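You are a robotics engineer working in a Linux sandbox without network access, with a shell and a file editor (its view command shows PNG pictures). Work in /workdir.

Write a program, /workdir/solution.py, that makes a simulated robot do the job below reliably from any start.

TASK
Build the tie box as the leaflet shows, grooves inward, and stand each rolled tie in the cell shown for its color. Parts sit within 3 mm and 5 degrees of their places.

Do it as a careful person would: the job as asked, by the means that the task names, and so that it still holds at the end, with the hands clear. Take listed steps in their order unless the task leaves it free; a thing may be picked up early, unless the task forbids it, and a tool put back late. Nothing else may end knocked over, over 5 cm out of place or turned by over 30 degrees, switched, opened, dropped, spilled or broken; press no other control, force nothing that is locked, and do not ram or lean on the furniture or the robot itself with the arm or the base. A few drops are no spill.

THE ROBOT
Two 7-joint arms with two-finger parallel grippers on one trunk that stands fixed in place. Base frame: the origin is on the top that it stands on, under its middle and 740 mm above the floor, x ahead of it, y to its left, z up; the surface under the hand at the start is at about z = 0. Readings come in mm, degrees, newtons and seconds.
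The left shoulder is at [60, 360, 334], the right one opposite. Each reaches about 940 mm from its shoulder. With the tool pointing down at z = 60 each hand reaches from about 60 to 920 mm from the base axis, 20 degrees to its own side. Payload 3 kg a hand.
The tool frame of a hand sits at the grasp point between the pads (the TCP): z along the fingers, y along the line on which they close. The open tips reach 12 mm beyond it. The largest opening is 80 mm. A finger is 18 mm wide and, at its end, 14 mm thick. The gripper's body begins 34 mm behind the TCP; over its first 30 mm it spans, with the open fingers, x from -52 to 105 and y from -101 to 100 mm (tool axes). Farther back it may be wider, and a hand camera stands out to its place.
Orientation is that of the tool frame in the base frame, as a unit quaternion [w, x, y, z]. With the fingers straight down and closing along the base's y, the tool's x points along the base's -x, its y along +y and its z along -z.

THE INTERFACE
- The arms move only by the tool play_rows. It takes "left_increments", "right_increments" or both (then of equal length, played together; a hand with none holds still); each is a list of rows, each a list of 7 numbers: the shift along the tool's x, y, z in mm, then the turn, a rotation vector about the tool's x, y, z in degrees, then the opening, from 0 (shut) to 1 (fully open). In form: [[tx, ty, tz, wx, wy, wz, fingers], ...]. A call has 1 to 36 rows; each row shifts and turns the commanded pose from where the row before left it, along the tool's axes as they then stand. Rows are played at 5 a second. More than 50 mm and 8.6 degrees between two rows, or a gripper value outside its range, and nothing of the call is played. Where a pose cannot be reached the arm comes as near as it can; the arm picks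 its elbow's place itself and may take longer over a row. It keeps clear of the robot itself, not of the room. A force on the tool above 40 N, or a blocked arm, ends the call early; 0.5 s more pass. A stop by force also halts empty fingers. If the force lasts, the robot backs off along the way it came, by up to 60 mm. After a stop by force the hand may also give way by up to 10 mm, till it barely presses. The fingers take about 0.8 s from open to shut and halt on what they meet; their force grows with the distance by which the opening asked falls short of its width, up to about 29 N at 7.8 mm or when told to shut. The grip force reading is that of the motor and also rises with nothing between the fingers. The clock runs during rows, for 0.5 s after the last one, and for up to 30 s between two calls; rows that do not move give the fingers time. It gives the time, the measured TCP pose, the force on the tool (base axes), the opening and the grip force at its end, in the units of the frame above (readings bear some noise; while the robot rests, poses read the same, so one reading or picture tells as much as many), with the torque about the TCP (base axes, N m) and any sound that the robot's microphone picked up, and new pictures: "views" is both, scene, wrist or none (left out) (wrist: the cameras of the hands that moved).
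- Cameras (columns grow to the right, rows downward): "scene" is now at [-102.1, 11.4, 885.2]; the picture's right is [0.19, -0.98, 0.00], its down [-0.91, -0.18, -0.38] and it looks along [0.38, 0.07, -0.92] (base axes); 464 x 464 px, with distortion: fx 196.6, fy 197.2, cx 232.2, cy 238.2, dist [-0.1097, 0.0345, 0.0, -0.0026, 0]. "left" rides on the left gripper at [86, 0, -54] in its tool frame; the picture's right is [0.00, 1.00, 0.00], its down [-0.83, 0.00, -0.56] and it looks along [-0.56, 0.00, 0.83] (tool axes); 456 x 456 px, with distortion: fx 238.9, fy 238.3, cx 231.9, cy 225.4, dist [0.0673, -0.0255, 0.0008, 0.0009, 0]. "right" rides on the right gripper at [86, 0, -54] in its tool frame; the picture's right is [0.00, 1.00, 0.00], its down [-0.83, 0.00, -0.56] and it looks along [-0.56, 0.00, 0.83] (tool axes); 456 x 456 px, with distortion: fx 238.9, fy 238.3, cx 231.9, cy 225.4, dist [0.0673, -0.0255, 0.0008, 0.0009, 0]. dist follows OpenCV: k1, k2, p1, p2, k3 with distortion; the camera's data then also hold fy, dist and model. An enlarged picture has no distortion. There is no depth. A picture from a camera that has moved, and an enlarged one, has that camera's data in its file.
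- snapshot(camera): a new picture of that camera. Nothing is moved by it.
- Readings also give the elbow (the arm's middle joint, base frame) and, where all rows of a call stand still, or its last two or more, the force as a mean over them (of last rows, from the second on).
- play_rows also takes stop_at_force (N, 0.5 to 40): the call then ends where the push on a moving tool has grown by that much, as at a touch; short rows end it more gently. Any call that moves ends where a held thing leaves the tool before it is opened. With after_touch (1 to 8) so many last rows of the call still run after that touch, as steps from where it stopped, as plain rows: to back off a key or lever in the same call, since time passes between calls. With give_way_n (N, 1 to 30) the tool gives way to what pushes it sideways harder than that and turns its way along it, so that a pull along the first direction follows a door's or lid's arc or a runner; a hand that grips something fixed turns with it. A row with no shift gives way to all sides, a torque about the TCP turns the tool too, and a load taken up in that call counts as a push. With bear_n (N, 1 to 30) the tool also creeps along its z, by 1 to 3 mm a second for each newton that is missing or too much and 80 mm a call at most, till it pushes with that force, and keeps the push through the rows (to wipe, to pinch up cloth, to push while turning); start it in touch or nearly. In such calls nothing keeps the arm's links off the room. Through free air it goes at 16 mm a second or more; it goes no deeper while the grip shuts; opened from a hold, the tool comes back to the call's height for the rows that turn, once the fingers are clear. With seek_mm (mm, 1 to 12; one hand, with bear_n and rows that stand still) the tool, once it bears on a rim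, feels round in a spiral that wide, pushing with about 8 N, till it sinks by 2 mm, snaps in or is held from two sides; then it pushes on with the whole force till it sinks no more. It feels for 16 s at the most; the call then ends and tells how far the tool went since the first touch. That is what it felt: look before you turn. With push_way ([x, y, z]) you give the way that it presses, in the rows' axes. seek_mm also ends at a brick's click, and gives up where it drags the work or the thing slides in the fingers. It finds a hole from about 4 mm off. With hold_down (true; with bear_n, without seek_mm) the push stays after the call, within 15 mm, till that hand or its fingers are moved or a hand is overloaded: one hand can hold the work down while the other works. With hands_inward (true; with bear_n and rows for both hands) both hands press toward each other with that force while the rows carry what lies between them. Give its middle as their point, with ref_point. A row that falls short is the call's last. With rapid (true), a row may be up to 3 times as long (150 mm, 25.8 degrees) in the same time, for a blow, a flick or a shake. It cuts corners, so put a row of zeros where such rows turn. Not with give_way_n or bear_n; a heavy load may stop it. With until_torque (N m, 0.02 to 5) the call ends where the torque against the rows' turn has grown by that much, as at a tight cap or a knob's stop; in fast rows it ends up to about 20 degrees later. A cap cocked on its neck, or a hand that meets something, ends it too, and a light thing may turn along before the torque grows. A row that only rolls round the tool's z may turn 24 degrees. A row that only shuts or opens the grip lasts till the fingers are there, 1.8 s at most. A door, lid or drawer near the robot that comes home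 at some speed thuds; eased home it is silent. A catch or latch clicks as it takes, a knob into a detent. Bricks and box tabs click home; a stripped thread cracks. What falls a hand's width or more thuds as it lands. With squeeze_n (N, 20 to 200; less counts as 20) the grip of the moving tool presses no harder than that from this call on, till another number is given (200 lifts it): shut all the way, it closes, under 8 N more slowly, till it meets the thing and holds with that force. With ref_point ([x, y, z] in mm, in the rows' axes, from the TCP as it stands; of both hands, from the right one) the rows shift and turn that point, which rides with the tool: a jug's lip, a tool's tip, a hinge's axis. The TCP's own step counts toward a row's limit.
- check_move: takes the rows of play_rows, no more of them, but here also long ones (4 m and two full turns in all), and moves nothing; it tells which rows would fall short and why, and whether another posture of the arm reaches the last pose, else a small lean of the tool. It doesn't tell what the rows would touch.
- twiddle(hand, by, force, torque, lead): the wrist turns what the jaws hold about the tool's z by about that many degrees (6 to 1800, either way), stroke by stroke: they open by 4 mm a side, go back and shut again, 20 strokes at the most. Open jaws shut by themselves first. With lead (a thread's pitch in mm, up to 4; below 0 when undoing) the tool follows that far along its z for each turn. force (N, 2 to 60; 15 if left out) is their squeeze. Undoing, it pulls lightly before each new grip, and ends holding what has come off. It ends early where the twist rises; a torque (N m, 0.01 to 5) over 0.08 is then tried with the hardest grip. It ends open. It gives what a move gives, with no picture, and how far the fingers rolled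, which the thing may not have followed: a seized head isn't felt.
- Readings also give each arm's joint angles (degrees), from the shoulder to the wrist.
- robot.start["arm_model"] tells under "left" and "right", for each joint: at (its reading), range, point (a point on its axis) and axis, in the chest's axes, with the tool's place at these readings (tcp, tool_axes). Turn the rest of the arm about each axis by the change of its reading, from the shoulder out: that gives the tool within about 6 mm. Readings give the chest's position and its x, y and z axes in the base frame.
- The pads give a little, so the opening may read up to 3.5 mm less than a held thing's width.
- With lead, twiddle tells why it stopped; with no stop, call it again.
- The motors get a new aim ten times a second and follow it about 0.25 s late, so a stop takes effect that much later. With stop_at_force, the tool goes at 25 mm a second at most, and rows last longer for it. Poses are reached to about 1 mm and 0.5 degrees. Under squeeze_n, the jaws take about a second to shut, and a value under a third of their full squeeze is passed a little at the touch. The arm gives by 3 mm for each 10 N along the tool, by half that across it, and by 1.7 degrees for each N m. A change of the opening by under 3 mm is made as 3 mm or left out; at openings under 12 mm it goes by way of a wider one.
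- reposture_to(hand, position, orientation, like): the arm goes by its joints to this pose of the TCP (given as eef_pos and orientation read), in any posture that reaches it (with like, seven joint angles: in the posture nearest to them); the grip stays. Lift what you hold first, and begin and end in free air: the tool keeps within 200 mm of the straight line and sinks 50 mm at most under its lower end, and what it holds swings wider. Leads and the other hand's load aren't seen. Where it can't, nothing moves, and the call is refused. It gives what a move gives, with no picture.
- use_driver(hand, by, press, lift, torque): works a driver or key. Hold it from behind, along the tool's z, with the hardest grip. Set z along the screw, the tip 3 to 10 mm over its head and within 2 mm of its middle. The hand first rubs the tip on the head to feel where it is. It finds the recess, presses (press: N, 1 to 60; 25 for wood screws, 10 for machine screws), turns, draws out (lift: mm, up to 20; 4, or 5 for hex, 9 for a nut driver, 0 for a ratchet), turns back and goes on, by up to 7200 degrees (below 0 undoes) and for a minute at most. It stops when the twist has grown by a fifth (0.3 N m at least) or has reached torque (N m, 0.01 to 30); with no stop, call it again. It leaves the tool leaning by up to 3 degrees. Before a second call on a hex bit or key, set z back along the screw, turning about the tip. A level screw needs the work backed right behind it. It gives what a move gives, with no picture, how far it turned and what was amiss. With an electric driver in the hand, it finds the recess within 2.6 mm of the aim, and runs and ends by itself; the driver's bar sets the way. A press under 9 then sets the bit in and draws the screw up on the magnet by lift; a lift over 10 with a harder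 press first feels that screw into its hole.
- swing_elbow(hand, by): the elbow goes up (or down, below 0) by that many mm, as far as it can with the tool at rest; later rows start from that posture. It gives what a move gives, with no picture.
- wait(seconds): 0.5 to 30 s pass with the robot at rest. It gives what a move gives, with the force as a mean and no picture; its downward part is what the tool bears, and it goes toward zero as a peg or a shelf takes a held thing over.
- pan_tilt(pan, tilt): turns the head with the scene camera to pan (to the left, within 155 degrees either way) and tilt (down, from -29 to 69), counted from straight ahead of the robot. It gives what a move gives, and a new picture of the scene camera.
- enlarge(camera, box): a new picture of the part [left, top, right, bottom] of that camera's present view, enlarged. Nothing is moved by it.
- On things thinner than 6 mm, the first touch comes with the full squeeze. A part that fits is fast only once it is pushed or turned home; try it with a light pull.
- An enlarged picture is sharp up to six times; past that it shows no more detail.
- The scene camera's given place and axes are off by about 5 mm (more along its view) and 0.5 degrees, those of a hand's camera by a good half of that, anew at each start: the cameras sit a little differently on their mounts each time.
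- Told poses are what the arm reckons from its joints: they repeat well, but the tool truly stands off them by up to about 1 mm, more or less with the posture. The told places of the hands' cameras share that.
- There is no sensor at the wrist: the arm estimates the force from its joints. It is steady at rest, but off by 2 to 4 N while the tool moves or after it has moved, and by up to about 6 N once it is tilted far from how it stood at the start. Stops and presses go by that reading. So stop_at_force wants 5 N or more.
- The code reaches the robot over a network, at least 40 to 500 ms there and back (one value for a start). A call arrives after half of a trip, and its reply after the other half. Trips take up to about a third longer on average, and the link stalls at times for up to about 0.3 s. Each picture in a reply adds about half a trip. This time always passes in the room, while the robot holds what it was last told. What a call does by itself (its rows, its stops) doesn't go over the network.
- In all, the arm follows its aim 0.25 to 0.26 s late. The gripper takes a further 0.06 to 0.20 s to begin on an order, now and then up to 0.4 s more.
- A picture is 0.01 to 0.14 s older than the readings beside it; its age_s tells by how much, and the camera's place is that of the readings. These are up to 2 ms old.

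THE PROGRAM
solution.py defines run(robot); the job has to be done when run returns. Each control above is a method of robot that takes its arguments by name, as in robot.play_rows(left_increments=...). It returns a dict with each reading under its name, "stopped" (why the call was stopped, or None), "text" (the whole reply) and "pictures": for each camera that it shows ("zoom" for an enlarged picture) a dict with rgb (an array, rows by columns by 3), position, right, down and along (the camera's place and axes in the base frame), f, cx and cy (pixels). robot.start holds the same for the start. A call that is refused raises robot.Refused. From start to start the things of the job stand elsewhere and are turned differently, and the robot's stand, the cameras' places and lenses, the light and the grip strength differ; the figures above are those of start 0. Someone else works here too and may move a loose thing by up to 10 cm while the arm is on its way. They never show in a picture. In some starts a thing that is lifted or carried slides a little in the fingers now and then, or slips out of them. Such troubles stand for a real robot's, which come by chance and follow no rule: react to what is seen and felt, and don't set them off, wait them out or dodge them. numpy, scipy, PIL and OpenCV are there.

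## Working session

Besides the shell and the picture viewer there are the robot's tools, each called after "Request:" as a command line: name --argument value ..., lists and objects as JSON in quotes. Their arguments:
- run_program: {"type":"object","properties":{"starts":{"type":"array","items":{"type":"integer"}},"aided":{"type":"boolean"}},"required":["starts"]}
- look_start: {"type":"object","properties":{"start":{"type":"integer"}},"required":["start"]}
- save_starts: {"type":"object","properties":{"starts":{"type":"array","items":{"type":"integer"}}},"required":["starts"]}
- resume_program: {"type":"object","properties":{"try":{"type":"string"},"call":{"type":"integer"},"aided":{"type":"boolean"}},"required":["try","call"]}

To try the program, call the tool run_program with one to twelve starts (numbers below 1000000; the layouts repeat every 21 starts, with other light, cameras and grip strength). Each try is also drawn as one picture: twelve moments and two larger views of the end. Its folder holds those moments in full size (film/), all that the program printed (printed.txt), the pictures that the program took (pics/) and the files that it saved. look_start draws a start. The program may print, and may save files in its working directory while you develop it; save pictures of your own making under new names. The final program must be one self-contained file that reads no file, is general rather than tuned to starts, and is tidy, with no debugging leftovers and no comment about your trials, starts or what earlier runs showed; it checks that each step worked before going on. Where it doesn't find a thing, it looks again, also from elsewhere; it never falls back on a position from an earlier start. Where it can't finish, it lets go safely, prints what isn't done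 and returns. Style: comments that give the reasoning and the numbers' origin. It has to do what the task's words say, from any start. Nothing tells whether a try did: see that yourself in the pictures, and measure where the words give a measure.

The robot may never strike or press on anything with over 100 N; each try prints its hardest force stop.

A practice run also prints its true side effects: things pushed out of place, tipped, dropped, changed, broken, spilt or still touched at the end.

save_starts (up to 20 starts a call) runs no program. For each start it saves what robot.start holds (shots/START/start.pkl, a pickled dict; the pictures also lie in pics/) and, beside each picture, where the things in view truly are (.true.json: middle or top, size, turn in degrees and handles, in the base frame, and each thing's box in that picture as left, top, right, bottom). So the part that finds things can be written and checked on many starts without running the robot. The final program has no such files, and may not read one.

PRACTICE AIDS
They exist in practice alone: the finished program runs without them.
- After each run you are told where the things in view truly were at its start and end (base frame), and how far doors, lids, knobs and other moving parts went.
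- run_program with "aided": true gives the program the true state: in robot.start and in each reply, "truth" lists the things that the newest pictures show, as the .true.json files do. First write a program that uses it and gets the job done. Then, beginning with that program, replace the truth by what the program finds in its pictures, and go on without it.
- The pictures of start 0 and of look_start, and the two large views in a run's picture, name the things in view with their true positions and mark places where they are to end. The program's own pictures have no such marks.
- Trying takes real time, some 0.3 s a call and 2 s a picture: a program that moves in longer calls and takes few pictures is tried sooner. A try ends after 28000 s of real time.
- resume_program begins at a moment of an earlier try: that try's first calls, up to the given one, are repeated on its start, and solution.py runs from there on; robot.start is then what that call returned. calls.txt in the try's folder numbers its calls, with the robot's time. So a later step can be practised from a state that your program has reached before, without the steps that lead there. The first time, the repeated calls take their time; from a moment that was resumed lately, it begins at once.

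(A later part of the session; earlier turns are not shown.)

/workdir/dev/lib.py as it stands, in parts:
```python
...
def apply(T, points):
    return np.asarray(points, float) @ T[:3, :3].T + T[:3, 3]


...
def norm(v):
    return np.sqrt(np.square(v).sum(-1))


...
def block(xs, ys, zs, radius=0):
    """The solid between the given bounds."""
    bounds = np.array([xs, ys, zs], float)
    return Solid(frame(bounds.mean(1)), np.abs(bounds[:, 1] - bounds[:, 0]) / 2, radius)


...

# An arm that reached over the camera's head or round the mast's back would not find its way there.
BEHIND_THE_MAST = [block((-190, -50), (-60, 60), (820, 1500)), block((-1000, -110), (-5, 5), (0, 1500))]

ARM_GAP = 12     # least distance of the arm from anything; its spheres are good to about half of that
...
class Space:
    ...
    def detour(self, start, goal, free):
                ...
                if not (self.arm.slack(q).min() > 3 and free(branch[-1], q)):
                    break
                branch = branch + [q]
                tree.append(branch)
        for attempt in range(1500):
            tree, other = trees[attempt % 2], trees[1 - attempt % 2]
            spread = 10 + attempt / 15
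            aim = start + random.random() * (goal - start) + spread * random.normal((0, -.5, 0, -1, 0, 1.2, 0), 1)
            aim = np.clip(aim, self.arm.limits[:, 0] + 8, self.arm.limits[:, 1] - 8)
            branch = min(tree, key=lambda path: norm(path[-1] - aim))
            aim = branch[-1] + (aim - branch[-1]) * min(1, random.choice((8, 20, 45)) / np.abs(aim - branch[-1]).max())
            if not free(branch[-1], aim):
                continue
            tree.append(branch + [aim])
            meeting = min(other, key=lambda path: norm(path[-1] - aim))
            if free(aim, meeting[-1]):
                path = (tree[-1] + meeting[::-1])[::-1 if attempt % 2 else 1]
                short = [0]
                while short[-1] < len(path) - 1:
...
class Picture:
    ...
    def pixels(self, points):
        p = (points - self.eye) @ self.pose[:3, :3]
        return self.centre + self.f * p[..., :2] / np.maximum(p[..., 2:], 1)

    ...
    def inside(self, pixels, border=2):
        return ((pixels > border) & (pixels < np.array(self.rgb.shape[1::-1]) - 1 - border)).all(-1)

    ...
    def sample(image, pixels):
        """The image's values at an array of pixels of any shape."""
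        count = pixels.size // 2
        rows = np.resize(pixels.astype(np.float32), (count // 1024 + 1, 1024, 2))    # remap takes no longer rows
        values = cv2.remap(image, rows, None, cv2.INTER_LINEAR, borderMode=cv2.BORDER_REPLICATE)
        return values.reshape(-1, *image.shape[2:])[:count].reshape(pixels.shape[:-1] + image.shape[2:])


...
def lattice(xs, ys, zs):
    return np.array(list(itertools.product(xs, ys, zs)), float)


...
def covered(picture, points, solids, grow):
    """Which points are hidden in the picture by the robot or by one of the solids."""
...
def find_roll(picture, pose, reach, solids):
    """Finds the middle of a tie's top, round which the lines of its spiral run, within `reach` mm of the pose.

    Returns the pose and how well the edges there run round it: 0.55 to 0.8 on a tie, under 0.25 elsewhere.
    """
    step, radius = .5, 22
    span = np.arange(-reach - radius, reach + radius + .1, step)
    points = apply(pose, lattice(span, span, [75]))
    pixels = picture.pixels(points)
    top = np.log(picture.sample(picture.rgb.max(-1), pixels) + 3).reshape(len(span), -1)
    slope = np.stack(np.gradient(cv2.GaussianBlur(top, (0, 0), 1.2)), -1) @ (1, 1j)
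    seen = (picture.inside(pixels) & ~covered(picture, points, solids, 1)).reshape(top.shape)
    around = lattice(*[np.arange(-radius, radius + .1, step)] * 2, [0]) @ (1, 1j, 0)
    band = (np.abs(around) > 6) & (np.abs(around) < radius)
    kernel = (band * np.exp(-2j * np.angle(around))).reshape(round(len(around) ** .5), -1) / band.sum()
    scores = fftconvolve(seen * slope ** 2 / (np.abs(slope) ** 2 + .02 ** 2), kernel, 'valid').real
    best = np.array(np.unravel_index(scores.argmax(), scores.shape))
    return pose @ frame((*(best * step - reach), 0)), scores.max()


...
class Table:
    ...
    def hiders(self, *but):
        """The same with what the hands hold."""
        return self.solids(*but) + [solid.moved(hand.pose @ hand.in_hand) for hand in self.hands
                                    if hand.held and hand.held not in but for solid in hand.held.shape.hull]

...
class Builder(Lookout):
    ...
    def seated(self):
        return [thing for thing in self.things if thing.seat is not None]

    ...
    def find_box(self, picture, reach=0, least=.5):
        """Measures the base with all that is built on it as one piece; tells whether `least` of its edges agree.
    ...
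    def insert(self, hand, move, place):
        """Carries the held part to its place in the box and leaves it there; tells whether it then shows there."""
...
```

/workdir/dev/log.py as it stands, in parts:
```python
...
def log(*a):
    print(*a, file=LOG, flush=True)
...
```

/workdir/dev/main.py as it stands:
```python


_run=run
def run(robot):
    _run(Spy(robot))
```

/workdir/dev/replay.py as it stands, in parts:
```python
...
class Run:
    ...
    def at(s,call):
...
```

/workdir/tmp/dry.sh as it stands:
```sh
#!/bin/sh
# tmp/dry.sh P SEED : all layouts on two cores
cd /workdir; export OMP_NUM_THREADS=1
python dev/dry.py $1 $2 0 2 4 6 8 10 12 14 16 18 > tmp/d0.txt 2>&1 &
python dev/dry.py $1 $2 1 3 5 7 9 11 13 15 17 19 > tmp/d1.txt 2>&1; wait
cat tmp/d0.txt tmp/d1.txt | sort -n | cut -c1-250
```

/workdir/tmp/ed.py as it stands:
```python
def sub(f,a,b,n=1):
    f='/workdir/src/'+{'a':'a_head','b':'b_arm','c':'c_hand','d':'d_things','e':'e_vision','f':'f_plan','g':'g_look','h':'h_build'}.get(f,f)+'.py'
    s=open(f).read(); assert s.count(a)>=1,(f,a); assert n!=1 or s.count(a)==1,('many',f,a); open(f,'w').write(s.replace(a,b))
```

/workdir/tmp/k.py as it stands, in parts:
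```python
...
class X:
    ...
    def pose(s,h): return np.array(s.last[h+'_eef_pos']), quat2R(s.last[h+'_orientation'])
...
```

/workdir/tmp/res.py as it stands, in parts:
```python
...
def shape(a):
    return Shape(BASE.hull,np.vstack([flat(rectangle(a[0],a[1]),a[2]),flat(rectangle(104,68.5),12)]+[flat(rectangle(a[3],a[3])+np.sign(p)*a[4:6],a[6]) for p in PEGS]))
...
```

View /workdir/tmp/m.png

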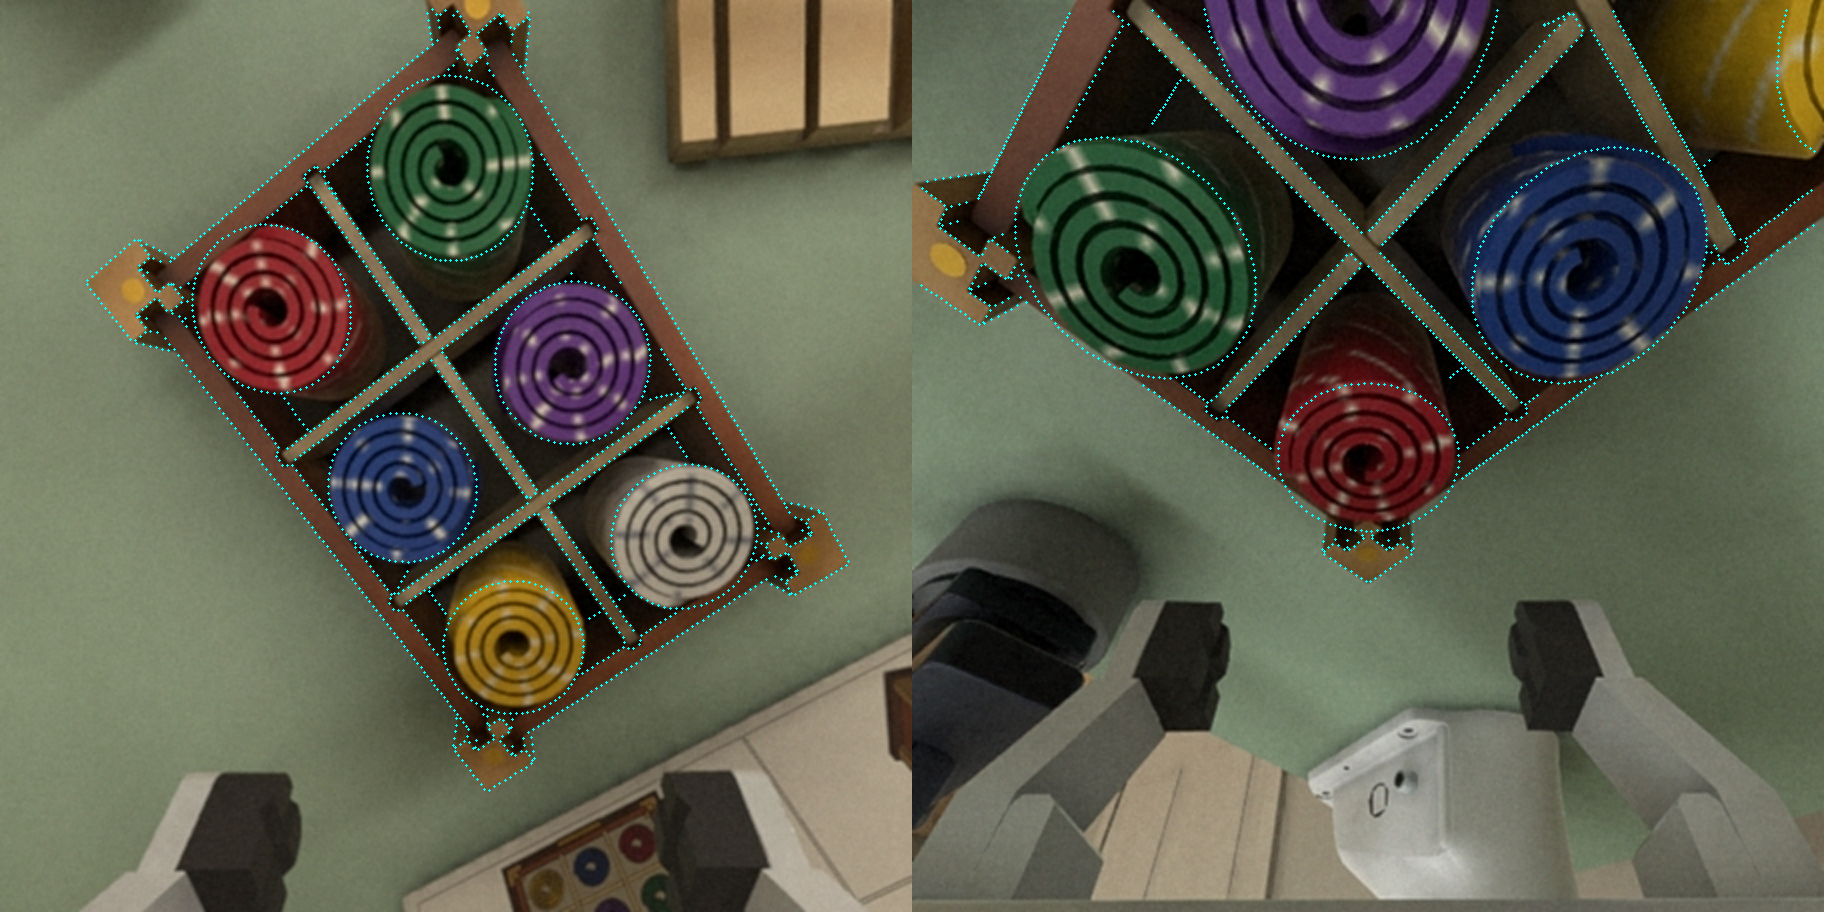

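```bash
cd /workdir && cat > tmp/f7.py <<'E'
import sys,os; sys.path.insert(0,'dev')
from replay import *
import builtins; builtins.log=lambda *a:0
def maps(picture, pose, reach, solids, lo=6, radius=22, blur=1.2, eps=.02):
    step=.5
    span = np.arange(-reach - radius, reach + radius + .1, step)
    points = apply(pose, lattice(span, span, [75])); pixels = picture.pixels(points)
    top = np.log(picture.sample(picture.rgb.max(-1), pixels) + 3).reshape(len(span), -1)
    slope = np.stack(np.gradient(cv2.GaussianBlur(top, (0, 0), blur)), -1) @ (1, 1j)
    seen = (picture.inside(pixels) & ~covered(picture, points, solids, 1)).reshape(top.shape)
    around = lattice(*[np.arange(-radius, radius + .1, step)] * 2, [0]) @ (1, 1j, 0)
    band = (np.abs(around) > lo) & (np.abs(around) < radius)
    kernel = (band * np.exp(-2j * np.angle(around))).reshape(round(len(around) ** .5), -1) / band.sum()
    return fftconvolve(seen * slope ** 2 / (np.abs(slope) ** 2 + eps ** 2), kernel, 'valid').real
V={'now':({},0),'s2':({},2),'s4':({},4),'r26':(dict(radius=26),2),'r26lo9':(dict(radius=26,lo=9),2),'r27s4':(dict(radius=27,lo=8),4),'b.8':(dict(blur=.8),2)}
Y={k:[] for k in V};G=[]
for name in sorted(os.path.basename(d) for d in glob.glob('runs/033_start*')):
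    r=Run(name); cs=[c for c in sorted(r.st) if sum(t[3] is not None for t in r.st[c]['things'])>=13 and r.st[c]['hand'] and not any(h[3] for h in r.st[c]['hands'])]
    for c in cs:
        if name.endswith('51') and c>650: continue
        j,h,p=r.at(c)
        if not j.find_box(p,0,.6): continue
        for t in j.seated():
            if t.shape.round and maps(p,j.base.pose@t.place,8,j.hiders(t)).max()>.5:
                G.append(name+t.name)
                for k,(o,s) in V.items():
                    m=maps(p,j.base.pose@t.place,8,j.hiders(t),**o); m=cv2.GaussianBlur(m,(0,0),s) if s else m
                    Y[k].append(np.array(np.unravel_index(m.argmax(),m.shape))*.5-8)
G=np.array(G)
for k in V:
    y=np.array(Y[k]); a=np.percentile(norm(y),[50,90,100])
    for g in set(G): y[G==g]-=y[G==g].mean(0)
    print(k,a.round(2),'within',np.percentile(norm(y),[50,90,100]).round(2))
E
python tmp/f7.py
```

```text
now [1.   2.01 2.69] within [0.5  1.24 2.5 ]
s2 [1.   1.58 2.55] within [0.29 0.72 1.59]
s4 [1.   1.58 2.69] within [0.29 0.59 2.1 ]
r26 [1.   1.58 3.  ] within [0.45 0.9  2.57]
r26lo9 [1.   1.63 2.69] within [0.46 0.99 1.82]
r27s4 [1.12 2.   3.16] within [0.5  1.15 2.  ]
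b.8 [1.  1.5 2.5] within [0.29 0.63 1.85]
```

```bash
cd /workdir && python - <<'E'
import sys; sys.path.insert(0,'tmp')
from ed import sub
sub('e','''    best = np.array(np.unravel_index(scores.argmax(), scores.shape))
''','''    # A spiral's curves have their centres on a small circle, so the peak is smoothed over that.
    best = np.array(np.unravel_index(cv2.GaussianBlur(scores, (0, 0), 1.5 / step).argmax(), scores.shape))
''')
sub('b','''# An arm that reached over the camera's head or round the mast's back would not find its way there.
BEHIND_THE_MAST = [block((-190, -50), (-60, 60), (820, 1500)), block((-1000, -110), (-5, 5), (0, 1500))]
''','''# The arms keep away from the camera's head, from the mast's back, and from heights that no camera has looked at.
OUT_OF_BOUNDS = [block((-190, -50), (-60, 60), (820, 1500)), block((-1000, -110), (-5, 5), (0, 1500)),
                 block((-2000, 2000), (-2000, 2000), (930, 1500))]
''')
sub('g','BEHIND_THE_MAST','OUT_OF_BOUNDS')
sub('b','''            aim = np.clip(aim, self.arm.limits[:, 0] + 8, self.arm.limits[:, 1] - 8)
''','''            aim = np.clip(aim, self.arm.limits[:, 0] + 8, self.arm.limits[:, 1] - 8)
            aim[3] = max(aim[3], 80)    # with a straighter elbow the joints tell the force on the tool poorly
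''')
E
grep -n BEHIND_THE dev/*.py src/*.py | grep -v lib.py; sed -i 's/BEHIND_THE_MAST/OUT_OF_BOUNDS/' dev/dry.py; ./build.sh dev/log.py dev/main.py; cat dev/dry.py | head -90; timeout 570 tmp/dry.sh 0 0
```

```text
dev/dry.py:51:        s.room=[block((back,2000),(-2000,2000),(-100,1500)),block((-900,2000),(-2000,right-170),(-100,1500))]+BEHIND_THE_MAST
"""Offline dry run of the planning with perfect sight: python dev/dry.py DROP_P SEED layouts.."""
import sys,time,pickle,builtins,traceback; sys.path.insert(0,'/workdir/dev')
OUT=[]
builtins.log=lambda *a: OUT.append(' '.join(map(str,a)))
builtins.traceback=traceback
from util import *; from truth import *; import lib; from lib import *
lib.print=lambda *a: OUT.append(' '.join(map(str,a)))
L=pickle.load(open('/workdir/dev/layouts.pkl','rb'))
class Rb:
    class Refused(Exception): pass
    start=start(0)
def hmove(self,*poses,step=20,**o):
    line,at=[],self.pose
    for g in poses:
        v=difference(at,g); n=int(max(norm(v[:3])/25,norm(v[3:])/8))+1; line+=[at@motion(v*i/n) for i in range(1,n+1)]; at=g
    path=self.arm.follow(self.q,line); self.posture=None
    if not np.isfinite(path).all() or self.arm.slack(path).min()<0:
        path=[self.q]
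        for T in line:
            q=self.arm.postures(T,1); q=q[np.argsort(norm(q-path[-1]))][:1]
            if not len(q) or np.abs(q[0]-path[-1]).max()>35:
                self.q=path[-1]; self.pose=self.aim=self.arm.tool(self.q)
                self.arm.refused=np.vstack([self.arm.refused,self.q]); raise Trouble('cannot go there (dry)')
            path.append(q[0])
    self.q=path[-1]; self.pose=self.aim=poses[-1]; return True
def hgrip(self,o): self.opening=float(np.clip(o,13,80)) if o else 0; self.width=self.opening
def hrep(self,q,depth=0):
    j=self.job; a=self.q; self.q=np.array(q); self.pose=self.aim=self.arm.tool(self.q); self.posture=None; j.travelled+=np.abs(a-q).max()
    if self.held and self.doomed:
        self.doomed-=1
        if not self.doomed:
            self.q=a+(q-a)*j.rnd.random(); self.pose=self.aim=self.arm.tool(self.q); j.drop(self); raise Trouble('left the tool')
_hold=Hand.hold
def hhold(self,thing,pose,span):
    _hold(self,thing,pose,span); self.width=span; r=self.job.rnd; self.doomed=int(r.choice([1,1,1,2,2,3])) if r.random()<self.job.p else 0
Hand.move,Hand.grip,Hand.reposture,Hand.hold=hmove,hgrip,hrep,hhold
Hand.bear_down=lambda s,p,**o:s.move(p); Hand.settle=lambda s:None; Hand.trim=lambda s,x:None
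lib.fit=lambda pics,shape,pose,*a,**k:(pose,1,1000)
class Dry(Job):
    def __init__(s,n,p=0,seed=0):
        super().__init__(Rb()); s.p,s.rnd,s.lost,s.travelled=p,np.random.default_rng(1000*seed+n),[],0
        for h in s.hands: h.job,h.doomed,h.q=s,0,h.rest; h.pose=h.aim=h.arm.tool(h.q); h.posture=h.rest
        for name,T in L[n]['things']:
            if seed: T=frame((*s.rnd.normal(0,1.5,2),0))@T
            if name=='can' and T[0,3]<500: continue
            t=Thing({'post':'corner post','can':'spray can'}.get(name,name+' tie'*(name in TIES)),dict(leaflet=LEAFLET,can=CAN,base=BASE,rack=RACK,post=POST,**TIES)[name],T); s.things.append(t)
            if name in('leaflet','base','rack'): setattr(s,name,t)
            if name=='rack': s.things+=[Thing(m,BOARDS[m],T@U) for m,U in RACKED]
        back,right=L[n]['back']-10,L[n]['right']
        s.on_table=((GRID>(back-810,right))&(GRID<(back,right+1400))).all(-1); s.bare=s.on_table
        s.room=[block((back,2000),(-2000,2000),(-100,1500)),block((-900,2000),(-2000,right-170),(-100,1500))]+OUT_OF_BOUNDS
        s.steps+=[(c+' tie',[T]) for c,T in zip(('green','purple','white','red','blue','yellow'),CELLS)]
        if seed:
            t=s.loose()[s.rnd.integers(len(s.loose()))]; s.things.remove(t); t.pose=s.scatter(t.shape,t.spot,np.eye(3),60,5); s.things.append(t)
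    def scatter(s,shape,spot,R,spread,margin=0,yaw=None):
        inner=lattice(*[np.linspace(1-h,h-1,int(h/4)+2) for h in shape.half]); inner=apply(shape.middle,inner); inner=inner[shape.hull[0].distance(inner)<0]
        solids=s.solids()+MAST+s.hands[0].arm.foot()+s.hands[1].arm.foot()+s.room+[block((-220,220),(0,300),(0,100)).moved(s.leaflet.pose)]
        for k in range(3000):
            T=upright(*(spot+s.rnd.normal(0,spread+k/20,2)),0,s.rnd.uniform(0,360) if yaw is None else yaw+s.rnd.normal(0,15+k/30))@shape.resting(R); P=apply(T,inner)
            if min(x.distance(P).min() for x in solids)>margin and look_up(s.on_table.astype(float),P).min()>.5: return T
    def drop(s,h):
        t=h.held; h.width=0; at=h.pose@h.in_hand; r=s.rnd.random(); ly=lying(t.shape)
        R=np.eye(3) if r<(.5 if t.shape.round else .25) else ly[s.rnd.integers(len(ly))]
        t.pose=s.scatter(t.shape,(at@t.shape.middle)[:2,3],R,15 if t.shape.long else 25,yaw=yaw_of(at) if t.shape.long else None); s.lost.append(t)
        log('LANDS',t.name,t.spot,'tilt %.0f yaw %.0f'%(tilt_of(t.pose),yaw_of(t.pose)))
    def shoot(s,*a): pass
    def take_stock(s,*a): pass
    confirm=find_rack=find_load=find_box=review=lambda s,*a:True
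    def inspect(s): s.go_and_see(apply(s.base.pose,ring(PEGS,(FLOOR,72))),270,[s.base]+s.seated())
    def tidy(s): s.inspect()
    def forget(s,t):
        s.things.remove(t); s.lost.append(t); T=at_rest(t.shape,t.pose,np.inf)
    def follow_leads(s):
        s.things+=s.lost; s.lost=[]
    search_table=follow_leads
    def close_on(s,hand,above,grasp,width): hand.move(above); hand.move(grasp); hand.opening=0; hand.width=width; return True
    def insert(s,hand,move,place):
        t,shape=hand.held,hand.held.shape; s.travel(hand,move.place[0]); place=most_like(shape,place,inv(s.base.pose)@move.target)
        s.carry(hand,raised(place,rim_of(shape)+10),place); t.place=t.seat=place
        s.let_go(hand,s.base.pose@place,(move.place[1]-move.target@move.grip)[:3,3]); return True
if __name__=='__main__':
    p,seed=float(sys.argv[1]),int(sys.argv[2])
    for n in map(int,sys.argv[3:]):
        OUT.clear(); j=Dry(n,p,seed); t0=time.time()
        try: j.build(); res='ok'
        except Trouble as e: res='FAIL '+str(e)+' | '+([''] + [l for l in OUT if 'again' in l or '=====' in l])[-1][:90]
        open(f'/workdir/tmp/dry/{p}_{seed}_{n}.txt','w').write('\n'.join(OUT))
        if res!='ok':
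            for h in j.hands: h.job=None
            pickle.dump(dict(things=[(t.name,t.pose,t.place,t.seat) for t in j.things],hands=[(h.q,h.width,h.held and h.held.name,h.in_hand,h.arm.refused) for h in j.hands]),open(f'/workdir/tmp/dry/{p}_{seed}_{n}.pkl','wb'))
0 ok | drops 0 aside 1 slide 2 shove 0 trouble 0 sum 661 [] [' 24.65 -34.01   0.  '] 22s
1 ok | drops 0 aside 2 slide 1 shove 0 trouble 0 sum 855 [167, 120] ['35.2  22.92  0.  '] 43s
2 ok | drops 0 aside 0 slide 1 shove 0 trouble 0 sum 845 [127] [' 32.61 -26.47   0.  '] 24s
3 ok | drops 0 aside 0 slide 1 shove 0 trouble 0 sum 867 [] [' 20.43 -21.96   0.  '] 22s
4 ok | drops 0 aside 0 slide 0 shove 0 trouble 0 sum 726 [] [] 24s
5 ok | drops 0 aside 0 slide 0 shove 0 trouble 0 sum 641 [] [] 20s
6 ok | drops 0 aside 1 slide 2 shove 0 trouble 0 sum 732 [] [' 36.71 -20.4    0.  '] 22s
7 ok | drops 0 aside 4 slide 6 shove 0 trouble 0 sum 679 [115] [' 21.56 -20.86   0.  '] 28s
8 ok | drops 0 aside 0 slide 1 shove 0 trouble 0 sum 609 [] [' 37.44 -19.02   0.  '] 22s
9 ok | drops 0 aside 0 slide 0 shove 0 trouble 0 sum 579 [149] [] 19s
10 ok | drops 0 aside 0 slide 1 shove 0 trouble 0 sum 642 [] [' 32.61 -26.47   0.  '] 23s
11 ok | drops 0 aside 0 slide 1 shove 0 trouble 0 sum 815 [121] [' 36.76 -20.32   0.  '] 23s
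12 ok | drops 0 aside 0 slide 0 shove 0 trouble 0 sum 894 [180] [] 23s
13 ok | drops 0 aside 1 slide 2 shove 0 trouble 0 sum 822 [] [' 15.87 -25.46   0.  '] 23s
14 ok | drops 0 aside 1 slide 2 shove 0 trouble 0 sum 894 [147] ['-13.8  -99.04   0.  '] 36s
15 ok | drops 0 aside 0 slide 1 shove 0 trouble 0 sum 820 [118, 129] [' 30.18 -29.21   0.  '] 21s
16 ok | drops 0 aside 2 slide 3 shove 0 trouble 0 sum 620 [] ['  57.16 -149.44    0.  '] 26s
17 ok | drops 0 aside 0 slide 0 shove 0 trouble 0 sum 751 [] [] 19s
18 ok | drops 0 aside 0 slide 1 shove 0 trouble 0 sum 920 [123, 139] ['-15.42 -25.73   0.  '] 25s
19 ok | drops 0 aside 1 slide 0 shove 0 trouble 0 sum 720 [] [] 29s
```

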